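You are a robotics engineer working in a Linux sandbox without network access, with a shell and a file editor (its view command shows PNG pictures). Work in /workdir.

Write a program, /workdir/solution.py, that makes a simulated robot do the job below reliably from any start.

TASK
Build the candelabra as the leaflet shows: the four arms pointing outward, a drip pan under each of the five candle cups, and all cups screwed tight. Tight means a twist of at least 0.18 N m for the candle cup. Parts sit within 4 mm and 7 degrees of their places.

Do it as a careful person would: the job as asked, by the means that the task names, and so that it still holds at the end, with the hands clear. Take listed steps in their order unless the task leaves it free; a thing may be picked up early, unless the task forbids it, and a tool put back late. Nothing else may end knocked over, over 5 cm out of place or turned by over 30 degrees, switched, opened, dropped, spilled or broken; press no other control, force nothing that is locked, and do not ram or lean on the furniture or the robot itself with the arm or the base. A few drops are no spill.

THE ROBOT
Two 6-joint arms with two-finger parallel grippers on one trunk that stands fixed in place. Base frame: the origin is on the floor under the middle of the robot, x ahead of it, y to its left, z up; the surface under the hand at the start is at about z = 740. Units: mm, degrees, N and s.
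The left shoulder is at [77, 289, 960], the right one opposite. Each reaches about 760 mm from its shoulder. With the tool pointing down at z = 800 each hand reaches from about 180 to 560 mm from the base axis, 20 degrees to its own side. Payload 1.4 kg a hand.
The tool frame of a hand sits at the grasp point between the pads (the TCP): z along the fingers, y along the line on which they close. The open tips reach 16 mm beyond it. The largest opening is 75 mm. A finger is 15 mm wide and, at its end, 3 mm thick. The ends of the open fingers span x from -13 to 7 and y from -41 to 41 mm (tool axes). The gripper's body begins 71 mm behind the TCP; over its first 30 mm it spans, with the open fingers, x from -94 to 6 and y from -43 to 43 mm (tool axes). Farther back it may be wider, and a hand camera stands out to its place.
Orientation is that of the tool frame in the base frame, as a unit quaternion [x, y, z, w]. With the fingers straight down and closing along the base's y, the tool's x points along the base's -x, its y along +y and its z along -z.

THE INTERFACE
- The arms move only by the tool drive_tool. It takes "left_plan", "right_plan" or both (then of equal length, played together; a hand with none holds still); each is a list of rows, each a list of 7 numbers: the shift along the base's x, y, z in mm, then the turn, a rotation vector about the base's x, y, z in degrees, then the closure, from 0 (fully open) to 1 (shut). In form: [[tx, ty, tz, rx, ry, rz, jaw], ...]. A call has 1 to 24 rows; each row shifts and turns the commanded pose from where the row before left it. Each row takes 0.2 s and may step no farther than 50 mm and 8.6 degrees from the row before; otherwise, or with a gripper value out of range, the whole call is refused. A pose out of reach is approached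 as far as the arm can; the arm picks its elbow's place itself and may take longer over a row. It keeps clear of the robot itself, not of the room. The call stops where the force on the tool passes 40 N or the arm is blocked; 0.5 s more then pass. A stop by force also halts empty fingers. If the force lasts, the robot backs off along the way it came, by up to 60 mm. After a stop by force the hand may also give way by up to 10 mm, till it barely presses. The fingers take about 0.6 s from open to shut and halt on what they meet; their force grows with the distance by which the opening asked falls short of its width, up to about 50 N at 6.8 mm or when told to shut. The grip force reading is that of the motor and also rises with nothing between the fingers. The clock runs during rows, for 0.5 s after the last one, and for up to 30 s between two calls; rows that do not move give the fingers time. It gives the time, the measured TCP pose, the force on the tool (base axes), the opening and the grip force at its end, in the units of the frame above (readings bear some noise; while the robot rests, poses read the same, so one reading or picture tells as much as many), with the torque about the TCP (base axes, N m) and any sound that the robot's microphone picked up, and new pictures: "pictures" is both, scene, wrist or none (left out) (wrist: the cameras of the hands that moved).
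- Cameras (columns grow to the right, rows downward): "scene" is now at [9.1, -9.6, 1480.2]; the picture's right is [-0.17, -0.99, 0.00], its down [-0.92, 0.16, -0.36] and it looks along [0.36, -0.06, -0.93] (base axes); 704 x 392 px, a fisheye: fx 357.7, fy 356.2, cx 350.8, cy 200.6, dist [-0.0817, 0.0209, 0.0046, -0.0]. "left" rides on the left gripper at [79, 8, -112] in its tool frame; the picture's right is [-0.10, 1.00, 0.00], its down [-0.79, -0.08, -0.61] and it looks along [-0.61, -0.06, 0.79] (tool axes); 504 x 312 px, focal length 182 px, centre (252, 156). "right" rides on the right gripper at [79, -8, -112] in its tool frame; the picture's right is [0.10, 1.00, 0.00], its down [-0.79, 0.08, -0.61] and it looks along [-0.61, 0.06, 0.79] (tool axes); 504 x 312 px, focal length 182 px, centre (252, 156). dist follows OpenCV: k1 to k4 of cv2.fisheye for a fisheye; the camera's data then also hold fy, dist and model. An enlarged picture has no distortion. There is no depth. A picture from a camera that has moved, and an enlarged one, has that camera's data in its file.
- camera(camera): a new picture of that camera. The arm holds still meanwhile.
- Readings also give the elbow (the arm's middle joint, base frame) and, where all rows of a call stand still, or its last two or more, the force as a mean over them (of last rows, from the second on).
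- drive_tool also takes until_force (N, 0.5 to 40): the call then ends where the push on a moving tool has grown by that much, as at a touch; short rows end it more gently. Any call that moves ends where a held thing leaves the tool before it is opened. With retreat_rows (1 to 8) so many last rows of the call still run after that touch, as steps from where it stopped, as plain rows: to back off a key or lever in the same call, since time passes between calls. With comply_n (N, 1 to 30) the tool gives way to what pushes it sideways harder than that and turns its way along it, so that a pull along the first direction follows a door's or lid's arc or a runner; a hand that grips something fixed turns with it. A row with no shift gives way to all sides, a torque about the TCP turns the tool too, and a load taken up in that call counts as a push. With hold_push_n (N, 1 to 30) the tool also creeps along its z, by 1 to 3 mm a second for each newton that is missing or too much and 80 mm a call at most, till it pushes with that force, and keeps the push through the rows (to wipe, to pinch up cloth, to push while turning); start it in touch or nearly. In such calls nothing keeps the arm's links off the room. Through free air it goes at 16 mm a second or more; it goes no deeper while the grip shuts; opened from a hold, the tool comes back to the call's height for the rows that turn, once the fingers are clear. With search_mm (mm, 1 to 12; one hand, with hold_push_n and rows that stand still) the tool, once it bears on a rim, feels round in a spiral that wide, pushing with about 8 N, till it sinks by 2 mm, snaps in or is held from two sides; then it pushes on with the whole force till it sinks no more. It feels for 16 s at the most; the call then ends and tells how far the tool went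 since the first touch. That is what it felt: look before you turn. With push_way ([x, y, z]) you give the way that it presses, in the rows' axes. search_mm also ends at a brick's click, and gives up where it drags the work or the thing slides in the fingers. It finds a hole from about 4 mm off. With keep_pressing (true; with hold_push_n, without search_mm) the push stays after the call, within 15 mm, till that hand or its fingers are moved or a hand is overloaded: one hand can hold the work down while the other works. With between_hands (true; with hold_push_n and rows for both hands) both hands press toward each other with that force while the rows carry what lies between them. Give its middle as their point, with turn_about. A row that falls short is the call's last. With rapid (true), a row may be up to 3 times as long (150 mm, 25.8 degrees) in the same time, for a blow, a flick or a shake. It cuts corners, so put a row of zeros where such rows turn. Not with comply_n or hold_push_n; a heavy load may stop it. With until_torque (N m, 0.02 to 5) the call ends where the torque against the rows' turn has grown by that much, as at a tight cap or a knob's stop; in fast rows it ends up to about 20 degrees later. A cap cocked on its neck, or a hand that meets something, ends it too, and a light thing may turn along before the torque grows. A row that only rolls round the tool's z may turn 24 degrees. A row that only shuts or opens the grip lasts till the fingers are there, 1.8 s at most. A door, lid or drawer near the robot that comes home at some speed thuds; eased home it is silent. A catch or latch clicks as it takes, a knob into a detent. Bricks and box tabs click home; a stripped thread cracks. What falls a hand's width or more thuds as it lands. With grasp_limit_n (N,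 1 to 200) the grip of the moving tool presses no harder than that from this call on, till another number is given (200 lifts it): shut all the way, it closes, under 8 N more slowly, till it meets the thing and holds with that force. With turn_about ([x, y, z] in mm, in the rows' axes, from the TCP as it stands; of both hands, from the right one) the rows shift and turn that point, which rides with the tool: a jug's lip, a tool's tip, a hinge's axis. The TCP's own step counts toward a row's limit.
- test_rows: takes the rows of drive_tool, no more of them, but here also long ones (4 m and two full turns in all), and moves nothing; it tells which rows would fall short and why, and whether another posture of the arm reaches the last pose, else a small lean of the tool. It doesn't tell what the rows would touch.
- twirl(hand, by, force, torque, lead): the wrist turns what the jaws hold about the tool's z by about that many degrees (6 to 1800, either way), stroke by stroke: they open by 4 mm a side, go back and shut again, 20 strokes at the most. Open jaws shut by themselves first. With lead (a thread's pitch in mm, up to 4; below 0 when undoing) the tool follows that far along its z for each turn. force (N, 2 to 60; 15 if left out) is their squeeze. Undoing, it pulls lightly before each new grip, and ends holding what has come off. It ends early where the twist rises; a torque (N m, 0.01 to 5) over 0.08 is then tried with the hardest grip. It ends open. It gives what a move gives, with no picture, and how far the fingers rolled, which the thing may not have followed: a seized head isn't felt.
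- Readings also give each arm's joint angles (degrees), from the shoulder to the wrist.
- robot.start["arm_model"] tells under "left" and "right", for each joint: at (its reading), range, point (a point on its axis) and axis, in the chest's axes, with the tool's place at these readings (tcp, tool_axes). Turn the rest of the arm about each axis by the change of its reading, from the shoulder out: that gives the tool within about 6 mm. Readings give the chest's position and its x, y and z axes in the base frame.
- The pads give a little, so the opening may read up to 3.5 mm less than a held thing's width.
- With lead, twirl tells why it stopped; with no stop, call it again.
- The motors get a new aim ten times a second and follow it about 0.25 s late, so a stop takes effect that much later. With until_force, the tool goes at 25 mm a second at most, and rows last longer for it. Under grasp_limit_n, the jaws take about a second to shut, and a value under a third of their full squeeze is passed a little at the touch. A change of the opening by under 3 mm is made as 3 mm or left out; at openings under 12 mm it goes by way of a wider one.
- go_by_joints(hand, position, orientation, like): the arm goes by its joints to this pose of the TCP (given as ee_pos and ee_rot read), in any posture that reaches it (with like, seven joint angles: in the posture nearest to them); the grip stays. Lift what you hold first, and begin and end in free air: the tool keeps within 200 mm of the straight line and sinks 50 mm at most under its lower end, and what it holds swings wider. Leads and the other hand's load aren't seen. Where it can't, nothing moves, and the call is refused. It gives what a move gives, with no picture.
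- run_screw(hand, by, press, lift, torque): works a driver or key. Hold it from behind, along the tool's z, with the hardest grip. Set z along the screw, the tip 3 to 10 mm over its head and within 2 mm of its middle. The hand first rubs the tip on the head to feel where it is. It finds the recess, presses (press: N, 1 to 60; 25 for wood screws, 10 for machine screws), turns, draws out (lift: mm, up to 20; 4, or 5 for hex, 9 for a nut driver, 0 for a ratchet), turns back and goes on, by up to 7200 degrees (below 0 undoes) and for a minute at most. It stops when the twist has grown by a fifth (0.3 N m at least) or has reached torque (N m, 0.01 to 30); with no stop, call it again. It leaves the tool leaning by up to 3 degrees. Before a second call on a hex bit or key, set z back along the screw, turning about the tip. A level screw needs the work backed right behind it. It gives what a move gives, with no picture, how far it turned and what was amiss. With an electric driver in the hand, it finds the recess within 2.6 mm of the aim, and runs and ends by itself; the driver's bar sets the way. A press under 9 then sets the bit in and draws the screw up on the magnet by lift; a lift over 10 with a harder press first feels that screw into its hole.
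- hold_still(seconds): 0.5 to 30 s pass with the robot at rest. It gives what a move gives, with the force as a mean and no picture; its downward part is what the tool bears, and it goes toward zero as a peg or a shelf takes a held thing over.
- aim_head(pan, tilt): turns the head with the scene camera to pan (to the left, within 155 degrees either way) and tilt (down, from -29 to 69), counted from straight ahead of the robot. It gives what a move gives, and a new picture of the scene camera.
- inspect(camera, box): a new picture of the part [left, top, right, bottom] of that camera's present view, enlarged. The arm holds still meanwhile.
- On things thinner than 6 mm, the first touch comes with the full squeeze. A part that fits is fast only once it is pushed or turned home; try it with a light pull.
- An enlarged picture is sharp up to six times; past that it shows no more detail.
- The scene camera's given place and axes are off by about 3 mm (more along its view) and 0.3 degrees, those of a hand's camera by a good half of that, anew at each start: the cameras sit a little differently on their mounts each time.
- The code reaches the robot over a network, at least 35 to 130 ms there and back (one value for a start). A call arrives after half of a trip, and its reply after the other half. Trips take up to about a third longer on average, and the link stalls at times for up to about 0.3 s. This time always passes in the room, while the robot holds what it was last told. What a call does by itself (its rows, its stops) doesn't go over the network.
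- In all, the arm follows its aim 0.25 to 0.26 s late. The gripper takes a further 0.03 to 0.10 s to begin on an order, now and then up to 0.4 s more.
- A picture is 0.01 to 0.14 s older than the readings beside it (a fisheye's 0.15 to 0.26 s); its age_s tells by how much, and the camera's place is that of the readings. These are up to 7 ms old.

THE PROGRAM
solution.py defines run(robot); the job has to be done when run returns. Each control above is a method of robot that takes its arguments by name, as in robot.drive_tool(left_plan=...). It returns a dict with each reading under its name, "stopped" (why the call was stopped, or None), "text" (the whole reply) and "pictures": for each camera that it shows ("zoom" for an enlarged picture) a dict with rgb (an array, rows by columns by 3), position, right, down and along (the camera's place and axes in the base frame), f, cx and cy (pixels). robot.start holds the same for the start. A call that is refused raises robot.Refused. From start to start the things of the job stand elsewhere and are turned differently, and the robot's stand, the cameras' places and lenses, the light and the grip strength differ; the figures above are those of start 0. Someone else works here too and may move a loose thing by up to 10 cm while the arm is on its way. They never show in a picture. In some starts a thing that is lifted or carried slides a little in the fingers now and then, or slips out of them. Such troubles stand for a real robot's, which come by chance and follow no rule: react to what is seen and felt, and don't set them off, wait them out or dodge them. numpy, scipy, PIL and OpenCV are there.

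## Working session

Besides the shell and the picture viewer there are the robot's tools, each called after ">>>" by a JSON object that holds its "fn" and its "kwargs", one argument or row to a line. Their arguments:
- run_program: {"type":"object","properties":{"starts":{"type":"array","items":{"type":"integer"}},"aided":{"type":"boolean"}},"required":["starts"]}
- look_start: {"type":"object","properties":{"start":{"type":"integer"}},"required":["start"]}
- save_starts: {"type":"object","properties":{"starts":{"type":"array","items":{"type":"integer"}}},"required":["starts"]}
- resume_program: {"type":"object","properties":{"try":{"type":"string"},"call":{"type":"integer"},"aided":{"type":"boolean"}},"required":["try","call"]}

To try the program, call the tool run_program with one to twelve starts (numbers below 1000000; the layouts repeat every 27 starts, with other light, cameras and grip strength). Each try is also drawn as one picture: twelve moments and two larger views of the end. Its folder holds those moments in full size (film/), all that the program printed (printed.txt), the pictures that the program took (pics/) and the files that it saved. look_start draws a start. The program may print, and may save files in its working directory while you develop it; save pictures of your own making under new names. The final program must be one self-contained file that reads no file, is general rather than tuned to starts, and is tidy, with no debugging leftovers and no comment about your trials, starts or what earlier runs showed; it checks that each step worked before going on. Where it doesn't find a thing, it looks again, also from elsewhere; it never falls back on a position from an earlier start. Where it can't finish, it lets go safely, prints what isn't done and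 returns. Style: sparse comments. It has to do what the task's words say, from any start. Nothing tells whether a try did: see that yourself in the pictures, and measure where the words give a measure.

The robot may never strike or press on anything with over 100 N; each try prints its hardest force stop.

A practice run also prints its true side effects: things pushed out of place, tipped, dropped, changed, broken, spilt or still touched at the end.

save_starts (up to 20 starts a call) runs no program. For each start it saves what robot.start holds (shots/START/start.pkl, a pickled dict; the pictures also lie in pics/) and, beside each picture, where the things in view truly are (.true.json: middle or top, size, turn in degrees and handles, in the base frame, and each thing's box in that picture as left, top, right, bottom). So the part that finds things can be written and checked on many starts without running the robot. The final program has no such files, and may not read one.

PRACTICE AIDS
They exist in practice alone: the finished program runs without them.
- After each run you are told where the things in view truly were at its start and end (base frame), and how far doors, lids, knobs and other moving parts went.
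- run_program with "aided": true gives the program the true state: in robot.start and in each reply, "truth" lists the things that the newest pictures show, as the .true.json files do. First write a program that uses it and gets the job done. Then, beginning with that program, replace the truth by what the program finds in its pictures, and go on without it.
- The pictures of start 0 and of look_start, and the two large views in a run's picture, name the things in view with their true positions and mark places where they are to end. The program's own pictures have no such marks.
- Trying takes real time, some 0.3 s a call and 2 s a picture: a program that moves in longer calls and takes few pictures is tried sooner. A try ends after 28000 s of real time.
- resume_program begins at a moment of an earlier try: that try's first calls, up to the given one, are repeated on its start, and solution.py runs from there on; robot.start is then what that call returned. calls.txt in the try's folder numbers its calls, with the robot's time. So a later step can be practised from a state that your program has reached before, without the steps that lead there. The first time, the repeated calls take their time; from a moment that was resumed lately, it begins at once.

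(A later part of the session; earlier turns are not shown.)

```bash
cd /workdir/dev; cat hand.py
```

```text
OPEN = 75.0
# With less bend in its elbow than this, an arm sways for a while after a move.
SWAYING = 44.0


def hull_planes(corners, count=12):
    planes = np.unique(np.round(ConvexHull(corners).equations, 4), axis=0)
    return planes[np.arange(count) % len(planes)]


def hand_pieces():
    """Convex pieces of the hand in tool axes: their corners, and the finger that each rides on."""
    pieces = []
    for side in (1, -1):
        for pair in ((0, 1), (1, 3), (3, 4), (4, 7)):
            pieces.append(([(x, side * y, z) for z, a, b, i, o in FINGER[list(pair)] for x in (a, b) for y in (i, o)], side))
    for x, y, z in [((-94, 6), 44, (-66, -92)), ((-94, -14), 31, (-92, -115)), ((-76, -13), 31, (-115, -200)),
                    ((-15, 79), 10, (-116, -136)), ((63, 95), 24, (-95, -130)), ((-100, 10), 50, (-200, -300))]:
        pieces.append((list(itertools.product(x, (-y, y), z)), 0))
    return np.array([p for p, _ in pieces], float), np.array([side for _, side in pieces])


CORNERS, RIDES = hand_pieces()
PLANES = np.array([hull_planes(c) for c in CORNERS])


def hand_planes(narrow, wide):
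    """The pieces' faces, with the fingers swept between two openings."""
    planes = PLANES.copy()
    slide = planes[..., 1] * RIDES[:, None] / 2
    planes[..., 3] -= np.maximum(slide * narrow, slide * wide)
    return planes


def hand_gaps(points, narrow, wide):
    """Roughly how far points in tool axes are from the hand, with more allowed for away from the tips."""
    planes = hand_planes(narrow, wide)
    return (planes[..., :3] @ points.T + planes[..., 3:]).max(1).min(0) + 0.03 * np.minimum(points[:, 2], 0)


def hand_gap(at, points, narrow, wide, most=8):
    points = apply(inv(at), points)
    near = (np.abs(points - [-2, 0, -142]) < np.array([104, max(56, wide / 2 + 28), 160]) + most).all(1)
    return hand_gaps(points[near], narrow, wide).min(initial=most)


def hand_shell():
    """Points round the open hand, where the other one must not come."""
    grid = np.mgrid[-160:160:18, -126:127:18, -300:70:18].reshape(3, -1).T
    return grid[np.abs(hand_gaps(grid, 0, OPEN) - 22) < 14]


SHELL = hand_shell()


def hand_corners(at, width):
    return apply(at, (CORNERS + RIDES[:, None, None] * [0, width / 2, 0]).reshape(-1, 3))


def crossed(planes, points, eye, margin):
    """Which rays from the points to the eye pass through one of the convex pieces."""
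    a = planes[..., :3] @ points.T + planes[..., 3:] - margin
    b = (planes[..., :3] @ eye + planes[..., 3] - margin)[..., None]
    t = a / np.where(a == b, 1e-9, a - b)
    enter = np.where(a > 0, np.where(b > 0, 2, t), 0).max(1)
    leave = np.where((a <= 0) & (b > 0), t, 1).min(1)
    return (enter < leave).any(0)


def row_between(a, b):
    return np.r_[b[:3, 3] - a[:3, 3], np.degrees(rotvec(b[:3, :3] @ a[:3, :3].T))]


def gap_between(a, b):
    return np.linalg.norm(row_between(a, b).reshape(2, 3), axis=1)


def moved(t, shift):
    t = t.copy()
    t[..., :3, 3] += shift
    return t


def raised(t, dz):
    return moved(t, dz * UP)


class Hand(Body):
    """An arm whose true pose is its reading plus joint offsets, sag and a passing rest."""

    REST = spread(1.2, 0.35)
    JITTER = spread(0.3, 0.12)

    def __init__(self, robot, belief, side):
        self.robot, self.side, self.sign = robot, side, 1 if side == "left" else -1
        self.chain = Chain(robot.start["arm_model"][side], np.array(robot.start["chest position"]))
        self.error, self.strain, self.opening, self.held, self.grasped = np.zeros(21), np.zeros(3), OPEN, None, 0
        self.belief, self.parent, self.middle = belief, None, np.zeros(3)
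        self.goal, self.spurned, self.found = np.eye(4), [], None
        self.slot = belief.add(self, block_diag(np.eye(6) * 1.8 ** 2, np.eye(6), np.eye(3) * 9, self.REST))
        self.rest = slice(self.slot.stop - 6, self.slot.stop)
        self.take(robot.start)
        self.tare()
        self.home = pose(tool_rot(18 * self.sign, 45), [240, 370 * self.sign, TABLE + 410])
        mount = inv(self.read) @ camera_pose(robot.start["pictures"][side])
        self.camera = Camera(robot, belief, side, self, mount, spread([1.9, 1.2, 2.1], 0.2))

    def take(self, reply):
        side = self.side
        self.read = pose(Rot.from_quat(reply[side + "_ee_rot"]).as_matrix(), reply[side + "_ee_pos"])
        self.q = np.array(reply[side + "_joint angles"])[JOINTS]
        self.width = reply[side + "_gripper_width"]
        self.force, self.torque = np.array(reply[side + "_ft_force"]), np.array(reply[side + "_torque"])
        self.basis = self.error_basis(self.q)
        self.correct(0)

    def error_basis(self, q):
        t, points, axes = self.chain.forward(q)
        jac = np.radians(np.vstack([np.cross(axes, t[:3, 3] - points).T, axes.T]))
        load = np.cross(axes, apply(t, np.array([-35, 0, -110])) - points)[:, 2] / 300
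        return np.hstack([jac, jac * load, np.eye(6)[:, :3], np.eye(6)])

    def correct(self, x):
        self.error = self.error + x
        self.local = shifted(self.basis @ self.error, self.read[:3, 3]) @ self.read
        self.offsets = self.error[:6]

    def twist(self, pivot):
        h = np.zeros((6, len(self.belief.cov)))
        h[:, self.slot] = lever(np.eye(3), self.local[:3, 3], pivot) @ self.basis
        return h

    def reading_for(self, goal):
        q, x = self.joints_for(goal), self.basis @ self.error
        for _ in range(4):
            x = x if np.isnan(q).any() else self.error_basis(q) @ self.error
            reading = pose(rot(-x[3:]) @ goal[:3, :3], goal[:3, 3] - x[:3])
            q = self.chain.solve(reading)
        return reading

    def joints_for(self, goals):
        """Nearly the joint readings that put the hand at the goals."""
        return self.chain.solve(goals) - self.offsets

    def lifted(self, t, height, inward):
        """Joints for the way from a pose up to a height, drawn in toward the shoulder as far as it takes."""
        way, toward = [], (self.chain.point[0] - t[:3, 3]) * [1, 1, 0]
        for z in np.arange(height, t[2, 3] + 5, -45)[::-1]:
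            shares = inward * (z == height) + np.arange(0, 0.4, 0.03)
            q = self.joints_for(np.array([moved(t, share * toward + (z - t[2, 3]) * UP) for share in shares]))
            way += list(q[self.chain.room(q) > 0][:1])
        return way

    def covers(self, points, eye, own):
        back = inv(self.pose)
        planes = hand_planes(self.width, self.width)
        return crossed(planes[:9] if own else planes, apply(back, points), apply(back, eye), 0.6 if own else 3)

    def note(self, reply):
        before = self.read
        self.take(reply)
        mm, deg = gap_between(before, self.read)
        keep = np.exp(-(mm / 200) ** 2 - (deg / 45) ** 2)
        self.correct(np.r_[np.zeros(15), self.error[15:] * (keep - 1)])
        self.belief.fade(self.rest, keep, (1 - keep ** 2) * self.REST + min(1, mm / 10 + deg / 2) * self.JITTER)
        return reply

    def play(self, rows, **options):
        """Plays rows, each with an opening if it has seven numbers; tells whether they were cut short."""
        for i in range(0, len(rows), 24):
            plan, before = [], self.read[:3, 3]
            for row in rows[i:i + 24]:
                self.opening = row[6] if len(row) > 6 else self.opening
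                plan.append([*map(float, row[:6]), float(np.clip(1 - self.opening / OPEN, 0, 1))])
            reply = self.note(self.robot.drive_tool(**{self.side + "_plan": plan}, **options))
            if reply["stopped"] or "out of reach" in reply["text"]:
                self.strain = self.slack = np.zeros(3)
                return True
            if self.q[2] < SWAYING and i + 24 >= len(rows):
                self.note(self.robot.hold_still(seconds=1 + (SWAYING - self.q[2]) / 8))
            self.strain = self.strain + np.sum(plan, 0)[:3] + before - self.read[:3, 3]
        return False

    def follow(self, readings, mm, deg, opening=None, **options):
        """Steps from the present reading through the given ones, so a steady sag is made up for."""
        rows, stops = [], np.array([self.read, *readings])
        elbow = np.nan_to_num(self.chain.solve(stops)[:, 2], nan=15)
        bends = np.abs(np.diff(np.minimum(elbow, SWAYING + 8)))
        for a, b, bend in zip(stops, readings, bends):
            count = int(np.ceil(max(*gap_between(a, b) / [mm, deg], bend / 1.5, 0.01)))
            rows += [row_between(a, b) / count] * count
        if opening:
            rows[len(rows) // 3] = np.r_[rows[len(rows) // 3], opening]
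        return self.play(rows, **options)

    def move(self, *goals, mm=12, deg=4, **options):
        return self.follow([self.reading_for(goal) for goal in goals], mm, deg, **options)

    def settle(self, goal, mm, deg=0.7, point=np.zeros(3)):
        """Corrects the pose till the point, in tool axes, is that near its place."""
        strain = self.strain
        for _ in range(4):
            near = np.linalg.norm((apply(goal, point) - apply(self.pose, point)) * [1, 1, 0.6]) < mm
            if near and gap_between(self.pose, goal)[1] < deg or np.linalg.norm(self.strain - strain) > 5:
                break
            self.move(goal, mm=8)
        return gap_between(self.pose, goal)[0] < mm + 3

    def tare(self):
        self.slack, self.weight = self.strain, self.force[2]

    def bears(self, push):
        """Whether the load has come to rest on something since the tare."""
        lag = self.slack - self.strain
        return lag[2] > 4 + push or lag[2] > 1.5 and (self.force[2] - self.weight > push or np.linalg.norm(lag[:2]) > 3.5)

    def relax(self):
        """Takes back the part of the command that only pressed."""
        self.move(moved(self.pose, self.slack - self.strain - UP))

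    def lower(self, goal, push=3.5, circles=()):
        """Goes down to the goal or till the load rests; there it may rub in circles of these radii to let it sink."""
        if self.pose[2, 3] - goal[2, 3] > 14:
            self.move(raised(goal, 7), mm=5, until_force=push + 6)
            self.slack = self.strain
        circles = list(circles)
        while (left := self.pose[2, 3] - goal[2, 3]) > 0.7:
            # A push bends the arm aside, so each step steers back to the line.
            back = 0.6 * row_between(self.pose, raised(goal, left))
            if not self.bears(push):
                rows = [back - min(1.7, left + 0.3) * np.eye(6)[2]]
            elif circles:
                path = circles.pop(0) * np.minimum(1, 2.5 * np.sin(np.linspace(0, np.pi, 17))) * np.exp(0.8j * np.arange(17))
                rows = [back, *([step.real, step.imag, -0.03, 0, 0, 0] for step in np.diff(path))]
            else:
                return self.relax()
            if self.play(rows):
                break

    def grip(self, opening, **options):
        return self.play([np.r_[np.zeros(6), opening]] * 2, **options)
```

```bash
cd /workdir/dev; cat plans.py; cat finder.py
```

```text
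X, Y = np.eye(3)[:2]
# Where the pads take a part: x and z on it, how far the tips go past that, its width, the line they close on, and a cost.
GRIPS = {
    "foot": [(0, 112, 13, 5.6, Y, 0), (0, 135, 13, 5.6, Y, 3), (0, 160, 13, 5.6, Y, 8)],
    "stem": [(0, 18, 10, 30.4, Y, 0), (0, 22.5, 10, 45, UP, 4)], "bead": [(0, 11, 7, 35, Y, 0)],
    "hub": [(0, 15, 10, 46.3, Y, 0)], "neck": [(0, 16.5, 7, 22.2, Y, 0)], "pan": [(0, 12, 7.5, 48, Y, 0)],
    "cup": [(0, 25, 12, 29, Y, 0), (0, 16.5, 12, 33, UP, 8)],
    "arm": [(32, 15, 9, 7.2, Y, 0.5), (26, 18, 11, 7.2, Y, 0), (39, 14, 8, 7.2, Y, 1.5), (21, 23, 12, 7.2, Y, 0),
            (0, 17, 8, 8, X, 9), (44, 14, 8, 7.2, UP, 8), *((STUD, 33, 8, 16, rz(turn)[1], 8) for turn in range(0, 180, 30))],
}
LEANS = {"foot": 38, "stem": 40, "bead": 32, "hub": 22, "arm": 22, "neck": 20, "pan": 15, "cup": 12}
TURNS = np.arange(0, 360, 10)
SPINS = np.array([pose(rz(turn), 0) for turn in TURNS])
ROD, CUP_REST = 180.0, 3.9

# A goal's ways are rows of poses that a part passes through, each beginning with its last.
Goal = namedtuple("Goal", "ways costs")
Choice = namedtuple("Choice", "cost index opening")
Plan = namedtuple("Plan", "cost hand tool width opening index", defaults=[None] * 5)


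def aligned(t, axis):
    """The pose turned the least so that its z lies along the axis."""
    c = np.cross(t[:3, 2], axis)
    size = np.linalg.norm(c) + 1e-9
    return pose(rot(c / size * np.arctan2(size, t[:3, 2] @ axis)) @ t[:3, :3], t[:3, 3])


def swung(t, about, deg):
    return about @ pose(rz(deg), 0) @ inv(about) @ t


def standoff(t, height=62):
    return moved(t, height * (UP - 0.6 * t[..., :3, 2] * [1, 1, 0]))


def approach(tools):
    return np.stack([standoff(tools, height) for height in (0, 20, 40, 62)], -3)


def levelled(shape, r):
    """A part resting at the origin, upright if it nearly is so."""
    t = aligned(pose(r, 0), UP) if r[2, 2] > 0.9 else pose(r, 0)
    return moved(t, -np.r_[apply(t, shape.middle)[:2], apply(t, shape.p)[:, 2].min()])


def grasp_pose(contact, past, across, lean):
    """The tool pose that closes along across, with the contact mid-pad and the tips that far below it."""
    c, s = np.cos(np.radians(lean)), np.sin(np.radians(lean))
    depth = (past - c - 4 * abs(s)) / (c + 0.35 * s)
    x = np.cross(UP, across) / np.linalg.norm(across[:2])
    r = np.array([x, across, np.cross(x, across)]).T @ ry(-lean)
    return pose(r, contact - r @ [1 - 0.35 * depth, 0, 15 - depth]) if depth > 2.5 else None


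def grasps(thing):
    """Ways to take a thing, cheapest first: a cost, tool poses alike but for a turn about its axis, and a width."""
    t, cloud, found = thing.pose, thing.cloud, []
    standing = abs(t[2, 2]) > 0.8
    spins = t @ SPINS @ inv(t) if standing and thing.shape.round else np.eye(4)[None]
    for x, z, past, width, line, cost in GRIPS[thing.kind]:
        contact, lines = apply(t, np.array([x, 0, z])), [t[:3, :3] @ line]
        if thing.shape.round and not standing and line is Y:
            level = np.cross(t[:3, 2], UP) / np.linalg.norm(t[:2, 2])
            lines = [rot(t[:3, 2] * np.radians(roll)) @ level for roll in (0, -11, 11, -22, 22)]
        for across in (line for line in lines if abs(line[2]) < 0.6):
            deepest = (contact[2] - TABLE - 1.8 - abs(across[2]) * (width / 2 + 8)) / np.linalg.norm(across[:2])
            depths = (past, 6.4, 4.5) if standing else {min(depth, deepest) for depth in (past, 6.4)}
            for side, lean, depth in itertools.product((1, -1)[:1 + (len(spins) == 1)], range(-15 if standing else -40, 56, 5), depths):
                tool = grasp_pose(contact, depth, side * across, lean)
                if tool is not None and hand_gap(tool, cloud, width, width) > -1.2:
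                    awkward = abs(lean - LEANS[thing.kind]) / 6 if standing else abs(lean) / 20 + 10 * abs(across[2])
                    found.append((cost + awkward + np.interp(depth, [4.5, 6.4, past], [7, 3, 0]), spins @ tool, width))
    return sorted(found, key=lambda g: g[0])


def clearance(at, points, narrow, wide, most=8):
    """How far the hand would be from the points and the table; only its tips may come close to that."""
    heights = hand_corners(at, wide)[:, 2] - TABLE
    tips, body = heights[:64].min(), heights[64:].min()
    return min(hand_gap(at, points, narrow, wide, most), 3 * tips - 1, tips + 4, body - 6)


def effort(hand, ways, spare=1.0):
    """How awkward the ways, each a row of tool poses, are for the joints; ways that failed count as such."""
    q = hand.joints_for(ways)
    room = hand.chain.room(q).min(1)
    costs = 0.6 * np.maximum(14 - room, 0) + np.maximum(SWAYING + 10 - q[:, 0, 2], 0) / 4 + np.abs(q[:, 0, 5]) / 40
    for t in hand.spurned:
        near = np.linalg.norm(ways[:, 0, :2, 3] - t[:2, 3], axis=1) < 50
        costs += 4 * (near & ((ways[:, 0, :3, :3] * t[:3, :3]).sum((1, 2)) > 2.9))
    return np.where(room > 4 * spare, costs, np.inf)


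def cheapest(hand, ways, costs, points, width, loaded, bound=np.inf, spare=1.0):
    """The way that best leaves room for the joints and the hand, and the opening for it."""
    best = Choice(bound, None, None)
    if np.min(costs) >= bound:
        return best
    costs = costs + effort(hand, ways, spare)
    for i in np.argsort(costs):
        if costs[i] >= best.cost:
            break
        for slack in (16, 10):
            gap = slack / 2
            for at in ways[i]:
                if gap > 1.5 * spare:
                    gap = min(gap, clearance(at, points, width + slack * (not loaded), width + slack))
            if gap > 1.5 * spare and costs[i] + 48 / gap - 6 < best.cost:
                best = Choice(costs[i] + 48 / gap - 6, i, width + slack)
            if gap >= 5:
                break
    return best


class Seat:
    """A part's place on another one; it begins to go on at the height entry."""

    def __init__(self, kind, parent, place, entry):
        self.kind, self.parent, self.place, self.entry = kind, parent, place, entry
        self.rest, self.thing, self.done = CUP_REST * (kind == "cup"), None, False

    @property
    def pose(self):
        return self.parent.pose @ self.place

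    @property
    def mouth(self):
        return apply(self.pose, self.entry * UP)

    def take(self, thing, height):
        """Takes a thing to sit on the seat, that much above its place."""
        local = raised(self.place, height)
        if thing.shape.round:
            local[:3, :3] = aligned(inv(self.parent.pose) @ thing.pose, UP)[:3, :3]
        thing.sit(self.parent, local)
        thing.built, self.thing = True, thing

    def offset(self, thing):
        """How far the thing is beside and above the seat, and its tilt."""
        t = inv(self.pose) @ thing.pose
        return np.linalg.norm(t[:2, 3]), t[2, 3], np.degrees(np.arccos(min(t[2, 2], 1)))

    def goal(self):
        ways, costs = [], []
        for turn in [0] if self.kind == "arm" else TURNS:
            t = self.pose @ pose(rz(turn), 0)
            # A part on the rod may slide the last of its way; a cup gets its first turn.
            for drop in np.arange(0, np.clip(self.entry - 30, 1, 65), 8):
                ways.append([raised(t, h) for h in np.linspace(drop, self.entry + 30, 4)]
                            + [raised(swung(t, t, deg), h) for deg, h in ((-25, 0), (-50, 0), (-50, 36)) if self.kind == "cup"])
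                # The hub's sockets lie best on the diagonals.
                costs.append(drop / 8 + (self.kind == "hub") * abs(bearing(t[:3, 0]) % 90 - 45) / 6)
        return Goal(np.array(ways), np.array(costs))


COUNTS = {"foot": 1, "stem": 1, "bead": 1, "hub": 1, "arm": 4, "neck": 1, "pan": 5, "cup": 5, "rack": 1}
LEAFLET_HEIGHT, LEAFLET_LEAN = 300.0, 15.0
ON_TABLE = spread([4, 4, 0.2], [0.1, 0.1, 6])
LYING = spread([4, 4, 1.5], [5, 5, 8])
PROPPED = spread([4, 4, 4], [9, 9, 8])


def resting(kind, down):
    """The pose in which a part rests on the table with that side down."""
    shape = SHAPES[kind]
    planes = ConvexHull(shape.p - shape.middle).equations
    face = planes[np.argmax(planes[:, :3] @ down / -planes[:, 3])]
    r = Rot.align_vectors([-UP], [face[:3]])[0].as_matrix()
    return pose(r, -r @ shape.middle - face[3] * UP)


def postures():
    """The ways in which parts may be found: kind, pose about the middle, doubt, and turns to try."""
    centred = {kind: pose(np.eye(3), shape.middle * [-1, -1, 0]) for kind, shape in SHAPES.items()}
    usual = [(kind, centred[kind], ON_TABLE, {"arm": range(0, 360, 10), "rack": range(0, 180, 6)}.get(kind, [0])) for kind in SHAPES]
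    usual += [("hub", pose(rz(turn), [0, 0, 0]), spread([4, 4, 0.2], [0.1, 0.1, 12]), [0]) for turn in (22, 45, 67)]
    odd = [("arm", resting("arm", [0, side, 0]), LYING, range(0, 360, 10)) for side in (1, -1)]
    odd += [(kind, resting(kind, [0, 1, 0]), LYING, range(0, 360, 15)) for kind in ("cup", "stem", "neck", "hub")]
    odd += [(kind, resting(kind, UP), ON_TABLE, [0]) for kind in ("cup", "pan")]
    propped = [("arm", pose(ry(pitch), 33 * UP) @ pose(np.eye(3), -SHAPES["arm"].middle), PROPPED, range(0, 360, 10))
               for pitch in (-10, 0, 10)]
    return usual, odd, propped


USUAL, ODD, ON_RACK = postures()
Sighting = namedtuple("Sighting", "kind pose doubt rank")


class Finder:
    """Finds the table and what is on it in one large picture, by colour and outline."""

    def __init__(self, view):
        self.view = view
        self.k = min(1.0, 0.8 / view.scale(view.ground(view.size / 2, TABLE)))
        small = cv2.resize(view.rgb, None, fx=self.k, fy=self.k, interpolation=cv2.INTER_AREA)
        r, g, b = np.moveaxis(cv2.GaussianBlur(small.astype(np.float32), (0, 0), 0.6), 2, 0)
        self.light = r + g + b + 20
        self.warmth, self.green = (r - b) / self.light, (g - r) / self.light
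        cloth = self.green > 0.5 * np.percentile(self.green, 92)
        self.cloth = [np.median(a[cloth]) for a in (self.light, self.warmth, self.green)]
        self.weights = None

    def pixels(self, p):
        return (self.view.project(p) + 0.5) * self.k - 0.5

    def ground(self, u, z=TABLE):
        return self.view.ground((np.array(u, float) + 0.5) / self.k - 0.5, z)

    def area(self, points):
        mask = np.zeros(self.light.shape, np.uint8)
        return cv2.fillConvexPoly(mask, cv2.convexHull(self.pixels(points).clip(-2e4, 2e4).round().astype(np.int32)), 1) > 0

    def outline(self, mask, size):
        """The convex outline of the mask's largest patch."""
        mask = cv2.morphologyEx(mask.astype(np.uint8), cv2.MORPH_OPEN, np.ones((size, size), np.uint8))
        patches = cv2.findContours(mask, cv2.RETR_EXTERNAL, cv2.CHAIN_APPROX_SIMPLE)[0]
        return cv2.approxPolyDP(cv2.convexHull(max(patches, key=cv2.contourArea)), 3, True)[:, 0] if patches else None

    def furniture(self):
        """The table's outline and points on the leaflet."""
        table = self.ground(self.outline(cv2.blur(self.green, (5, 5)) > 0.45 * self.cloth[2], 7))
        paper = (self.light > 1.7 * self.cloth[0]) & (self.warmth < self.cloth[1] + 0.095) & self.area(table)
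        corners = self.outline(ndimage.binary_closing(ndimage.binary_opening(paper, np.ones((5, 5))), np.ones((3, 61))), 9)
        if corners is None:
            return table, np.zeros((0, 3))
        corners = self.ground(corners)
        a, b = max(zip(corners, np.roll(corners, 1, 0)), key=lambda e: abs(e[0][1] - e[1][1]) - 2 * max(e[0][0], e[1][0]))
        back = np.cross(b - a, UP) / np.linalg.norm(b - a) * np.sign(b[1] - a[1])
        rise = LEAFLET_HEIGHT * (np.cos(np.radians(LEAFLET_LEAN)) * UP + np.sin(np.radians(LEAFLET_LEAN)) * back)
        return table, np.array([a + s * (b - a) + t * rise for s in np.linspace(0, 1, 36) for t in np.linspace(0, 1, 25)])

    def stencil(self, shape, t):
        """The shape's silhouette and the corner of its box."""
        meshes = [self.pixels(apply(t, m[:, ::max(1, m.shape[1] // 12)])) for m in shape.meshes]
        every = np.vstack([m.reshape(-1, 2) for m in meshes])
        corner = np.floor(every.min(0)).astype(int)
        mask = np.zeros((np.ceil(every.max(0)).astype(int) + 1 - corner)[::-1], np.float32)
        for mesh in meshes:
            mesh = np.round(mesh - corner).astype(np.int32)
            for i in range(len(mesh) - 1):
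                cv2.fillConvexPoly(mask, cv2.convexHull(mesh[i:i + 2].reshape(-1, 2)), 1)
        return mask, corner

    def covered(self, shape, t):
        mask, corner = self.stencil(shape, t)
        return cv2.warpAffine(mask, np.c_[np.eye(2), corner].astype(float), self.light.shape[::-1]) > 0

    def prepare(self, table, leaflet):
        """Weighs each pixel: 1 for a part, -1 for bare table and 0 where it cannot tell."""
        tint = np.abs(self.warmth - self.cloth[1])
        part = (tint > 0.075) | (self.light > 2.4 * self.cloth[0])
        self.weights = np.where(part, 1, np.where(tint < 0.05, -1, 0)).astype(np.float32)
        self.weights[~self.area(table) | (self.light < 22)] = 0
        if len(leaflet):
            self.weights[cv2.dilate(self.area(leaflet).astype(np.uint8), np.ones((7, 7), np.uint8)) > 0] = 0

    def gone(self, shape, t):
        mask = self.covered(shape, t)
        return (self.weights[mask] < 0).sum() > 0.3 * mask.sum()

    def explain(self, kind, t):
        mask = self.covered(SHAPES[kind], t)
        if not mask.any():
            return
        self.weights[(cv2.dilate(mask.astype(np.uint8), np.ones((5, 5), np.uint8)) > 0) & (self.weights > 0)] = 0
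        if kind == "rack":
            lit = ndimage.binary_erosion(mask & (self.light > 0.55 * np.median(self.light[mask])))
            green, warmth = (a[lit] - np.median(a[lit]) for a in (self.green, self.warmth))
            unlike = np.hypot(green / 0.015, warmth / 0.04)
            self.weights[lit] = np.where(unlike > 1, 1, np.where(unlike < 0.6, -0.5, 0))

    def guesses(self, box, ways):
        """For each posture its best silhouette matches near the box: score, kind, pose and doubt."""
        middle = box[:2] + box[2:] / 2
        found = []
        for kind, rest, doubt, turns in ways:
            shape, scores = SHAPES[kind], []
            height = TABLE + apply(rest, shape.middle)[2]
            place = self.ground(middle, height)
            for turn in turns:
                t = pose(rz(turn), [*place[:2], TABLE]) @ rest
                mask, corner = self.stencil(shape, t)
                size = np.array(mask.shape[::-1])
                low = np.minimum(box[:2], box[:2] + box[2:] - size) - size // 5
                span = np.maximum(box[2:], 2 * size - box[2:]) + 2 * (size // 5)
                window = cv2.warpAffine(self.weights, np.c_[np.eye(2), -low].astype(float), tuple(map(int, span)))
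                _, score, _, at = cv2.minMaxLoc(cv2.matchTemplate(window, mask, cv2.TM_CCORR))
                t[:3, 3] += self.ground(middle + low + at - corner, height) - place
                scores.append((score - 0.15 * mask.sum(), kind, t, doubt))
            peaks = [s for i, s in enumerate(scores) if s[0] >= max(scores[i - 1][0], scores[(i + 1) % len(scores)][0])]
            found += sorted(peaks, key=lambda s: -s[0])[:2]
        return found

    def identify(self, guesses, others):
        best, top = None, max((g[0] for g in guesses), default=0)
        for score, kind, t, doubt in sorted(guesses, key=lambda g: -g[0])[:8]:
            if score > max(0.6 * top, 40):
                shape = SHAPES[kind]
                fit = locate([self.view], [(shape, t)], apply(t, shape.middle), doubt, others, 2)
                rank = fit.quality + 0.3 * (score / top - 1)
                if not best or rank > best.rank:
                    best = Sighting(kind, fit.move @ t, doubt, rank)
        return best

    def search(self, known):
        """Sightings of whatever the known things, as pairs of kind and pose, leave unexplained."""
        found, known = [], list(known)
        for kind, t in sorted(known, key=lambda k: k[0] != "rack"):
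            self.explain(kind, t)
        for _ in range(40):
            solid = cv2.morphologyEx((self.weights > 0).astype(np.uint8), cv2.MORPH_OPEN, np.ones((2, 2), np.uint8))
            count, labels, stats, _ = cv2.connectedComponentsWithStats(cv2.dilate(solid, np.ones((5, 5), np.uint8)))
            patch = 1 + np.argmax(np.r_[stats[1:, 4], 0])
            if patch == count or stats[patch, 4] < 280:
                break
            box = stats[patch, :4]
            place = self.ground(box[:2] + box[2:] / 2)
            size = stats[patch, 4] / (self.k * self.view.scale(place)) ** 2
            others = [(SHAPES[kind], t) for kind, t in known if np.linalg.norm(t[:2, 3] - place[:2]) < 200]
            by_rack = any(shape is SHAPES["rack"] and np.linalg.norm(t[:2, 3] - place[:2]) < 125 for shape, t in others)
            guesses = self.guesses(box, [w for w in USUAL if size > {"rack": 6000, "foot": 2500}.get(w[0], 0)])
            best = self.identify(guesses, others)
            if not best or best.rank < 0.75:
                more = self.identify(self.guesses(box, ODD + ON_RACK * by_rack), others)
                if more and (not best or more.rank > best.rank + 0.03):
                    best = more
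            before = (self.weights > 0).sum()
            if best and best.rank > 0.5:
                found.append(best)
                known.append(best[:2])
                self.explain(*best[:2])
            if before - (self.weights > 0).sum() < 30:
                self.weights[labels == patch] = 0
        return found
```

```bash
cd /workdir/dev; cat bench.py
```

```text
AREA = np.array([(x, y, TABLE) for x in (180, 470, 800) for y in (-760, 0, 760)])
PLATFORM = np.mgrid[110:161:50, -415:416:18, 865:894:28].reshape(3, -1).T.astype(float)
HEIGHTS = TABLE + np.array([0, 90, 130, 180, 230, 270, 310, 350])
# Where an idle hand may watch from: bearing, distance and height from the site, and how far it points past it.
POSTS = [(100, 260, 245, 27), (70, 260, 245, 35), (105, 310, 295, 27), (70, 310, 295, 40), (125, 310, 295, 15)]
Route = namedtuple("Route", "lack readings poses")


class Failed(Exception):
    pass


def placed(things):
    return [(t.shape, t.pose) for t in things]


def walls(table):
    """Points over the table's far and side edges."""
    corners = cv2.boxPoints(cv2.minAreaRect(table[:, :2].astype(np.float32)))
    edges = sorted(zip(corners, np.roll(corners, 1, 0)), key=lambda e: e[0][0] + e[1][0])[1:]
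    return np.array([(*p, z) for a, b in edges for p in np.linspace(a, b, 36) for z in np.arange(TABLE, TABLE + 330, 35)])


class Space:
    """Tells how far a hand and its load would be from the points and the table."""

    def __init__(self, hand, points):
        self.load = apply(hand.held.local, hand.held.shape.cloud) if hand.held else None
        self.points, self.tree = points, cKDTree(points)

    def gap(self, at, narrow, wide, most=26):
        least = clearance(at, self.points, narrow, wide, most)
        if self.load is None:
            return least
        load = apply(at, self.load)
        return min(least, load[:, 2].min() - TABLE, self.tree.query(load, distance_upper_bound=most)[0].min())


class Bench:
    """The robot and what it knows of the table."""

    def __init__(self, robot):
        self.robot, self.belief, self.things = robot, Belief(), []
        self.hands = [Hand(robot, self.belief, side) for side in ("left", "right")]
        self.head = Body(self.belief, None, camera_pose(robot.start["pictures"]["scene"]), spread(0, 0))
        self.scene = Camera(robot, self.belief, "scene", self.head, np.eye(4), spread([2.5, 2.5, 4], 0.3))
        self.table, self.leaflet, self.fixtures, self.site = None, None, PLATFORM, np.array([345, 0, TABLE])
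        self.foot = None

    def other(self, hand):
        return self.hands[hand is self.hands[0]]

    def loose(self, *kinds):
        return [t for t in self.things if not t.parent and t.kind in (kinds or GRIPS)]

    def inside(self, p):
        """How far a point is within the table's edge."""
        return cv2.pointPolygonTest(self.table[:, :2].astype(np.float32), (float(p[0]), float(p[1])), True)

    def blind(self, points, view):
        return np.any([h.covers(points, view.at[:3, 3], h.camera is view.camera) for h in self.hands], 0)

    def picture(self, camera, points, margin):
        view = camera.view(points, margin)
        view.blind = self.blind
        return view

    def relative(self, body, other, pivot):
        h = body.twist(pivot) - other.twist(pivot)
        return h, h @ self.belief.cov @ h.T

    def match(self, view, body, group, others=(), prior=None, least=0.5):
        """Lays a body's shapes over a picture; a good fit corrects it and the camera."""
        view.at, pivot = view.camera.pose, body.centre
        h, cov = self.relative(body, view.camera, pivot)
        prior = 1.5 * cov + spread(0.4, 0.4) if prior is None else prior
        fit = locate([view], group, pivot, prior, others)
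        fit.good = fit.quality > least and fit.support > 4 and fit.x @ np.linalg.solve(prior, fit.x) < 30
        if fit.good:
            sharp = np.linalg.inv(fit.cov)
            info = sharp - np.linalg.inv(prior)
            # Errors of the shape and of the edges do not average out, least of all in depth.
            trust = 1 / (1 + np.trace(info[:3, :3]) * (0.1 ** 2 + (0.3 / view.scale(pivot)) ** 2) / 2)
            depth = np.r_[pivot - view.at[:3, 3], 0, 0, 0] * 0.2 / max(shape.radius for shape, _ in group)
            damp = trust * np.linalg.inv(np.eye(6) + trust * info @ np.outer(depth, depth))
            self.belief.update(h, damp @ info, damp @ sharp @ fit.x)
        return fit

    def see(self, view, thing, prior=None, least=0.5):
        return self.match(view, thing, placed([thing]), placed(t for t in self.things if t is not thing), prior, least).good

    def work(self):
        return [t for t in self.things if t.built]

    def see_work(self, view):
        work = self.work()
        return self.match(view, self.foot, placed(work), placed(t for t in self.things if t not in work)).good

    def shake(self):
        """Allows for the work having been jogged."""
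        self.foot.loosen(spread([0.6, 0.6, 0], [0, 0, 1.5]))
        for arm in (t for t in self.work() if t.kind == "arm"):
            arm.sit(arm.parent, arm.local)

    def find_work(self, view):
        """Finds anew how the work is turned."""
        if any(t.kind == "arm" for t in self.work()):
            doubt, start = spread([4, 4, 0.5], [0.2, 0.2, 4]), self.foot.local
            turns = [pose(rz(turn), 0) for turn in range(-30, 31, 6)]
            groups = [[(shape, start @ turn @ inv(start) @ t) for shape, t in placed(self.work())] for turn in turns]
            fits = [locate([view], group, self.foot.centre, doubt, (), 1) for group in groups]
            fit, turn = max(zip(fits, turns), key=lambda pair: pair[0].quality)
            if fit.quality > 0.45:
                self.foot.put(None, aligned(fit.move @ start @ turn, UP), doubt)
                self.see_work(view)

    def look(self, camera, thing, margin=10):
        return self.see(self.picture(camera, thing.cloud, margin), thing)

    def rematch(self, view, thing):
        """Tries the other ways in which a loose thing may rest about its place."""
        shape, others = thing.shape, placed(t for t in self.things if t is not thing)
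        by_rack = any(np.linalg.norm(rack.cloud - thing.centre, axis=1).min() < 35 for rack in self.loose("rack"))
        tries = [(pose(rz(turn), [*thing.centre[:2], z]) @ rest, doubt + spread([4, 4, 1], 0)) for kind, rest, doubt, turns in USUAL + ODD
                 if kind == thing.kind for turn in turns for z in (TABLE, TABLE + 18)[:1 + by_rack]]
        tries.append((thing.pose, PROPPED))
        fits = [locate([view], [(shape, t)], apply(t, shape.middle), doubt, others, 1) for t, doubt in tries]
        ranks = np.array([fit.quality * min(1, fit.support / 15) for fit in fits])
        best = np.argmax(ranks)
        if ranks[best] > max(0.55, ranks[-1] + 0.04):
            thing.put(None, fits[best].move @ tries[best][0], tries[best][1])

    def calibrate(self, hand):
        """Finds how the hand's camera sits from its view of the fingers."""
        group = [(finger(s), hand.pose @ pose(np.eye(3), [0, s * hand.width / 2, 0])) for s in (1, -1)]
        view = hand.camera.view(np.vstack([apply(t, shape.cloud) for shape, t in group]), 2)
        self.match(view, hand, group, least=0.4)

    def take_stock(self, view):
        """Checks the known things against a large picture, and adds or moves them to fit it."""
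        finder = Finder(view)
        if self.table is None:
            self.table, self.leaflet = finder.furniture()
            self.fixtures = np.vstack([PLATFORM, self.leaflet, walls(self.table)])
        finder.prepare(self.table, self.leaflet)
        self.find_work(view)
        unseen = [t for t in self.things if not t.parent and not self.see(view, t)]
        gone = [t for t in unseen if finder.gone(t.shape, t.pose)]
        found = finder.search([(t.kind, t.pose) for t in self.things if t not in unseen])
        racks = [s.pose for s in found if s.kind == "rack"] + [t.pose for t in self.loose("rack")]
        for kind, t, doubt, _ in sorted(found, key=lambda s: -s.rank):
            if kind == "arm" and any((np.abs(apply(inv(r) @ t, SHAPES[kind].cloud)[:, :2]) < [51, 81]).all(1).any() for r in racks):
                doubt = PROPPED
            vague = doubt + spread([30, 30, 0], 0)
            alike = [u for u in unseen if u.kind == kind]
            if sum(u.kind == kind for u in self.things) < COUNTS[kind] and not any(np.linalg.norm(u.pose[:3, 3] - t[:3, 3]) < 30 for u in alike):
                thing = Thing(self.belief, kind, t, vague)
                self.things.append(thing)
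            elif alike:
                thing = min(alike, key=lambda u: np.linalg.norm(u.pose[:3, 3] - t[:3, 3]) - 100 * (u in gone))
                unseen.remove(thing)
                thing.put(None, pose(thing.pose[:3, :3], t[:3, 3]) if thing.built else t, vague)
            else:
                continue
            if not self.see(view, thing, doubt, 0.35):
                thing.put(None, thing.local, doubt)
        self.things = [t for t in self.things if t.built or t not in unseen or t not in gone]

    def survey(self):
        for hand in sorted(self.hands, key=lambda h: np.linalg.norm(h.pose[:2, 3] - self.site[:2])):
            self.retire(hand, hand.home)
        self.head.local = camera_pose(self.robot.aim_head(pan=0, tilt=60)["pictures"]["scene"])
        self.take_stock(self.scene.panorama(AREA, 4))

    def retire(self, hand, post):
        if gap_between(hand.pose, post)[0] > 20:
            points = np.vstack([self.obstacles(), apply(self.other(hand).pose, SHELL)])
            if hand.follow(self.route(hand, post, points, OPEN).readings, 45, 8.4, OPEN):
                raise Failed("a move was stopped")

    def park(self, hand, busy=(), focus=None):
        """Sends an idle hand to a post clear of the other hand's poses, with a view of the focus past the first of them."""
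        def merit(post):
            score = 0.15 * (gap_between(hand.pose, post)[0] < 20) - np.linalg.norm(post[:3, 3] - self.site) / 700
            if focus is None:
                return score
            eye, back = (post @ hand.camera.local)[:3, 3], inv(busy[0])
            hidden = np.any([crossed(hand_planes(20, 45), apply(back, focus), apply(back, eye), 3),
                             *(t.hides(focus, eye) for t in self.work())], 0)
            sideways = abs(busy[0][:3, 1] @ (focus[0] - eye)) / np.linalg.norm(focus[0] - eye)
            return score + (1 - hidden.mean()) * (1 + sideways)

        clear = []
        for turn, away, height, past in POSTS:
            post = pose(tool_rot(hand.sign * (turn + past - 180), 47), self.site + rz(hand.sign * turn) @ [away, 0, height])
            points = apply(post, SHELL)
            gaps = [hand_gap(at, points, 0, OPEN) for at in [self.other(hand).pose, *busy]]
            if min(hand.chain.room(hand.joints_for(post)), hand_gap(post, self.fixtures, 0, OPEN), *gaps) > 5:
                clear.append(post)
        self.retire(hand, max(clear, key=merit, default=hand.home))

    def obstacles(self, skip=None):
        return np.vstack([self.fixtures, *(t.cloud for t in self.things if t is not skip)])

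    def route(self, hand, goal, points, opening):
        """The lowest clear way to the goal, or else the one that lacks the least room."""
        end = hand.chain.solve(hand.reading_for(goal))
        if hand.chain.room(end) < -4:
            raise Failed("a pose was out of reach")
        start, space, best = hand.pose, Space(hand, points), Route(np.inf, None, None)
        widths = sorted([hand.width, opening or hand.width])
        first, last = space.gap(start, hand.width, hand.width), space.gap(goal, *widths)
        for height, inward in itertools.chain(itertools.product(HEIGHTS, [0]), itertools.product(HEIGHTS[::2], [0.12, 0.25])):
            stops = [hand.q, *hand.lifted(start, height, inward), *hand.lifted(goal, height, inward)[::-1], end]
            way = [q for a, b in zip(stops, stops[1:])
                   for q in np.linspace(a, b, int(np.linalg.norm((b - a) / [4.5, 4.5, 5, 8, 8, 8])) + 2)[1:]]
            readings, poses, lack = [hand.chain.forward(q)[0] for q in way], [], 0
            for i, (q, reading) in enumerate(zip(way, readings)):
                at = shifted(hand.error_basis(q) @ hand.error, reading[:3, 3]) @ reading
                wanted = min(25, first - 3 + 0.15 * gap_between(at, start)[0], last - 3 + 0.15 * gap_between(at, goal)[0])
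                lack = max(lack, wanted - space.gap(at, *(widths if i >= len(way) // 3 else [hand.width] * 2)))
                poses.append(at)
                if lack >= best.lack:
                    break
            best = min(best, Route(lack, readings, poses), key=lambda route: route.lack)
            if lack <= 0:
                break
        return best

    def travel(self, hand, goal, opening=None, onward=()):
        """Goes to the goal, with the other hand clear of the way and of the poses that follow."""
        hand.goal = goal
        route = self.route(hand, goal, self.obstacles(hand.held), opening)
        if route.lack > 14:
            raise Failed("no way was clear")
        self.park(self.other(hand), [*route.poses, *onward])
        if hand.follow(route.readings, 45, 8.4, opening) or not hand.settle(goal, 3, 1.5):
            raise Failed("a move was stopped")

    def plan(self, thing, goals):
        """For each goal the cheapest grasp that serves both here and there."""
        best, families, others = [Plan(np.inf)] * len(goals), grasps(thing), self.obstacles(thing)
        every = np.vstack([others, thing.cloud])
        every = every[np.linalg.norm(every - thing.centre, axis=1) < 420]
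        for hand in sorted(self.hands, key=lambda h: -h.sign * thing.centre[1]):
            for cost, tools, width in families:
                start = cheapest(hand, approach(tools), cost, every, width, False, max(plan.cost for plan in best))
                for k, goal in enumerate(goals if start.opening else ()):
                    end = cheapest(hand, goal.ways @ inv(thing.pose) @ tools[0], start.cost + goal.costs, others, width, True, best[k].cost)
                    if end.opening:
                        best[k] = Plan(end.cost, hand, tools[start.index], width, start.opening, end.index)
        return best

    def ending(self, hand, goal):
        """The best way to the goal for what the hand holds: the thing's last pose, and the opening to let go with."""
        end = cheapest(hand, goal.ways @ inv(hand.held.local), goal.costs, self.obstacles(hand.held), hand.grasped, True, spare=0.1)
        if not end.opening:
            raise Failed(f"the {hand.held.kind} was badly held")
        return goal.ways[end.index, 0], end.opening

    def holds(self, hand):
        """Finds anew how the thing sits in the fingers."""
        if hand.width > hand.grasped / 2:
            view = self.picture(hand.camera, hand.held.cloud, 12)
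            for doubt in (spread(0.7, 1.5), spread([4, 1, 4], [4, 12, 4])):
                hand.held.loosen(doubt)
                if self.see(view, hand.held):
                    return True
        return False

    def check_hold(self, hand):
        if not self.holds(hand):
            raise Failed(f"the {hand.held.kind} slipped")

    def sight_loose(self, hand, thing):
        """Finds a thing and its neighbours from above it."""
        view = self.picture(hand.camera, thing.cloud, 35)
        if thing.pose[2, 2] < 0.9 or not self.see(view, thing):
            thing.loosen(spread([6, 6, 0], [0, 0, 8]))
            if not thing.built:
                self.rematch(view, thing)
            if not self.see(view, thing):
                raise Failed(f"the {thing.kind} was not in its place")
        for near in self.things:
            if near is not thing and not near.parent and np.linalg.norm(near.centre - thing.centre) < 50 + near.shape.radius:
                self.see(view, near)

    def take(self, thing, plan):
        """Shuts the fingers on a thing, guided by the hand's camera."""
        hand, then = plan.hand, thing.pose

        def grasp():
            now = thing.pose
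            if thing.shape.round:
                now = aligned(pose(then[:3, :3], now[:3, 3]), now[:3, 2])
            tool = now @ inv(then) @ plan.tool
            if gap_between(tool, plan.tool)[1] > 25 or np.isinf(effort(hand, tool[None, None], 0)):
                raise Failed(f"the {thing.kind} was turned")
            if hand_gap(tool, self.obstacles(thing), plan.opening, plan.opening) < -0.5:
                raise Failed(f"something was too near the {thing.kind}")
            return tool

        self.travel(hand, standoff(plan.tool), plan.opening, [plan.tool])
        self.sight_loose(hand, thing)
        stopped = hand.move(standoff(grasp(), 45), standoff(grasp(), 18))
        if not self.look(hand.camera, thing, 12):
            self.sight_loose(hand, thing)
        if stopped or hand.move(standoff(grasp(), 14), grasp(), mm=6) or not hand.settle(grasp(), 1.2, 1):
            raise Failed(f"the hand met something by the {thing.kind}")
        local, hand.found = inv(hand.pose) @ thing.pose, thing.pose[:3, :3]
        hand.grip(0, grasp_limit_n=200)
        if not -4.5 < hand.width - plan.width < 3:
            hand.grip(plan.opening)
            raise Failed(f"the fingers missed the {thing.kind}")
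        thing.put(hand, local, spread([1.2, 1, 1.2], [1.5, 3, 1.5]))
        hand.held, hand.grasped = thing, plan.width

    def pick(self, thing, plan):
        self.take(thing, plan)
        plan.hand.move(raised(plan.hand.pose, 14), standoff(plan.hand.pose))
        self.check_hold(plan.hand)

    def release(self, hand, opening, rise):
        hand.held = None
        hand.grip(opening)
        hand.move(raised(hand.pose, rise), mm=16)

    def stand(self, hand, opening):
        """Lets go of a thing that rests on the table, and checks that it stays."""
        thing = hand.held
        local = moved(levelled(thing.shape, thing.pose[:3, :3]), [*thing.centre[:2], TABLE])
        thing.put(None, local, ON_TABLE if local[2, 2] > 0.9 else LYING)
        self.release(hand, opening, 50)
        if not self.look(hand.camera, thing, 20):
            raise Failed(f"the {thing.kind} did not stay where it was put")

    def put_down(self, hand, goal):
        """Sets the held thing on the table; by touch alone if it has turned in the fingers."""
        spot, opening = self.ending(hand, goal)
        self.travel(hand, raised(spot, 55) @ inv(hand.held.local))
        if self.holds(hand):
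            hand.settle(raised(spot, 6) @ inv(hand.held.local), 1.5, 0.5)
        hand.tare()
        hand.lower(raised(hand.pose, TABLE - 6 - hand.held.cloud[:, 2].min()))
        self.stand(hand, opening)
```

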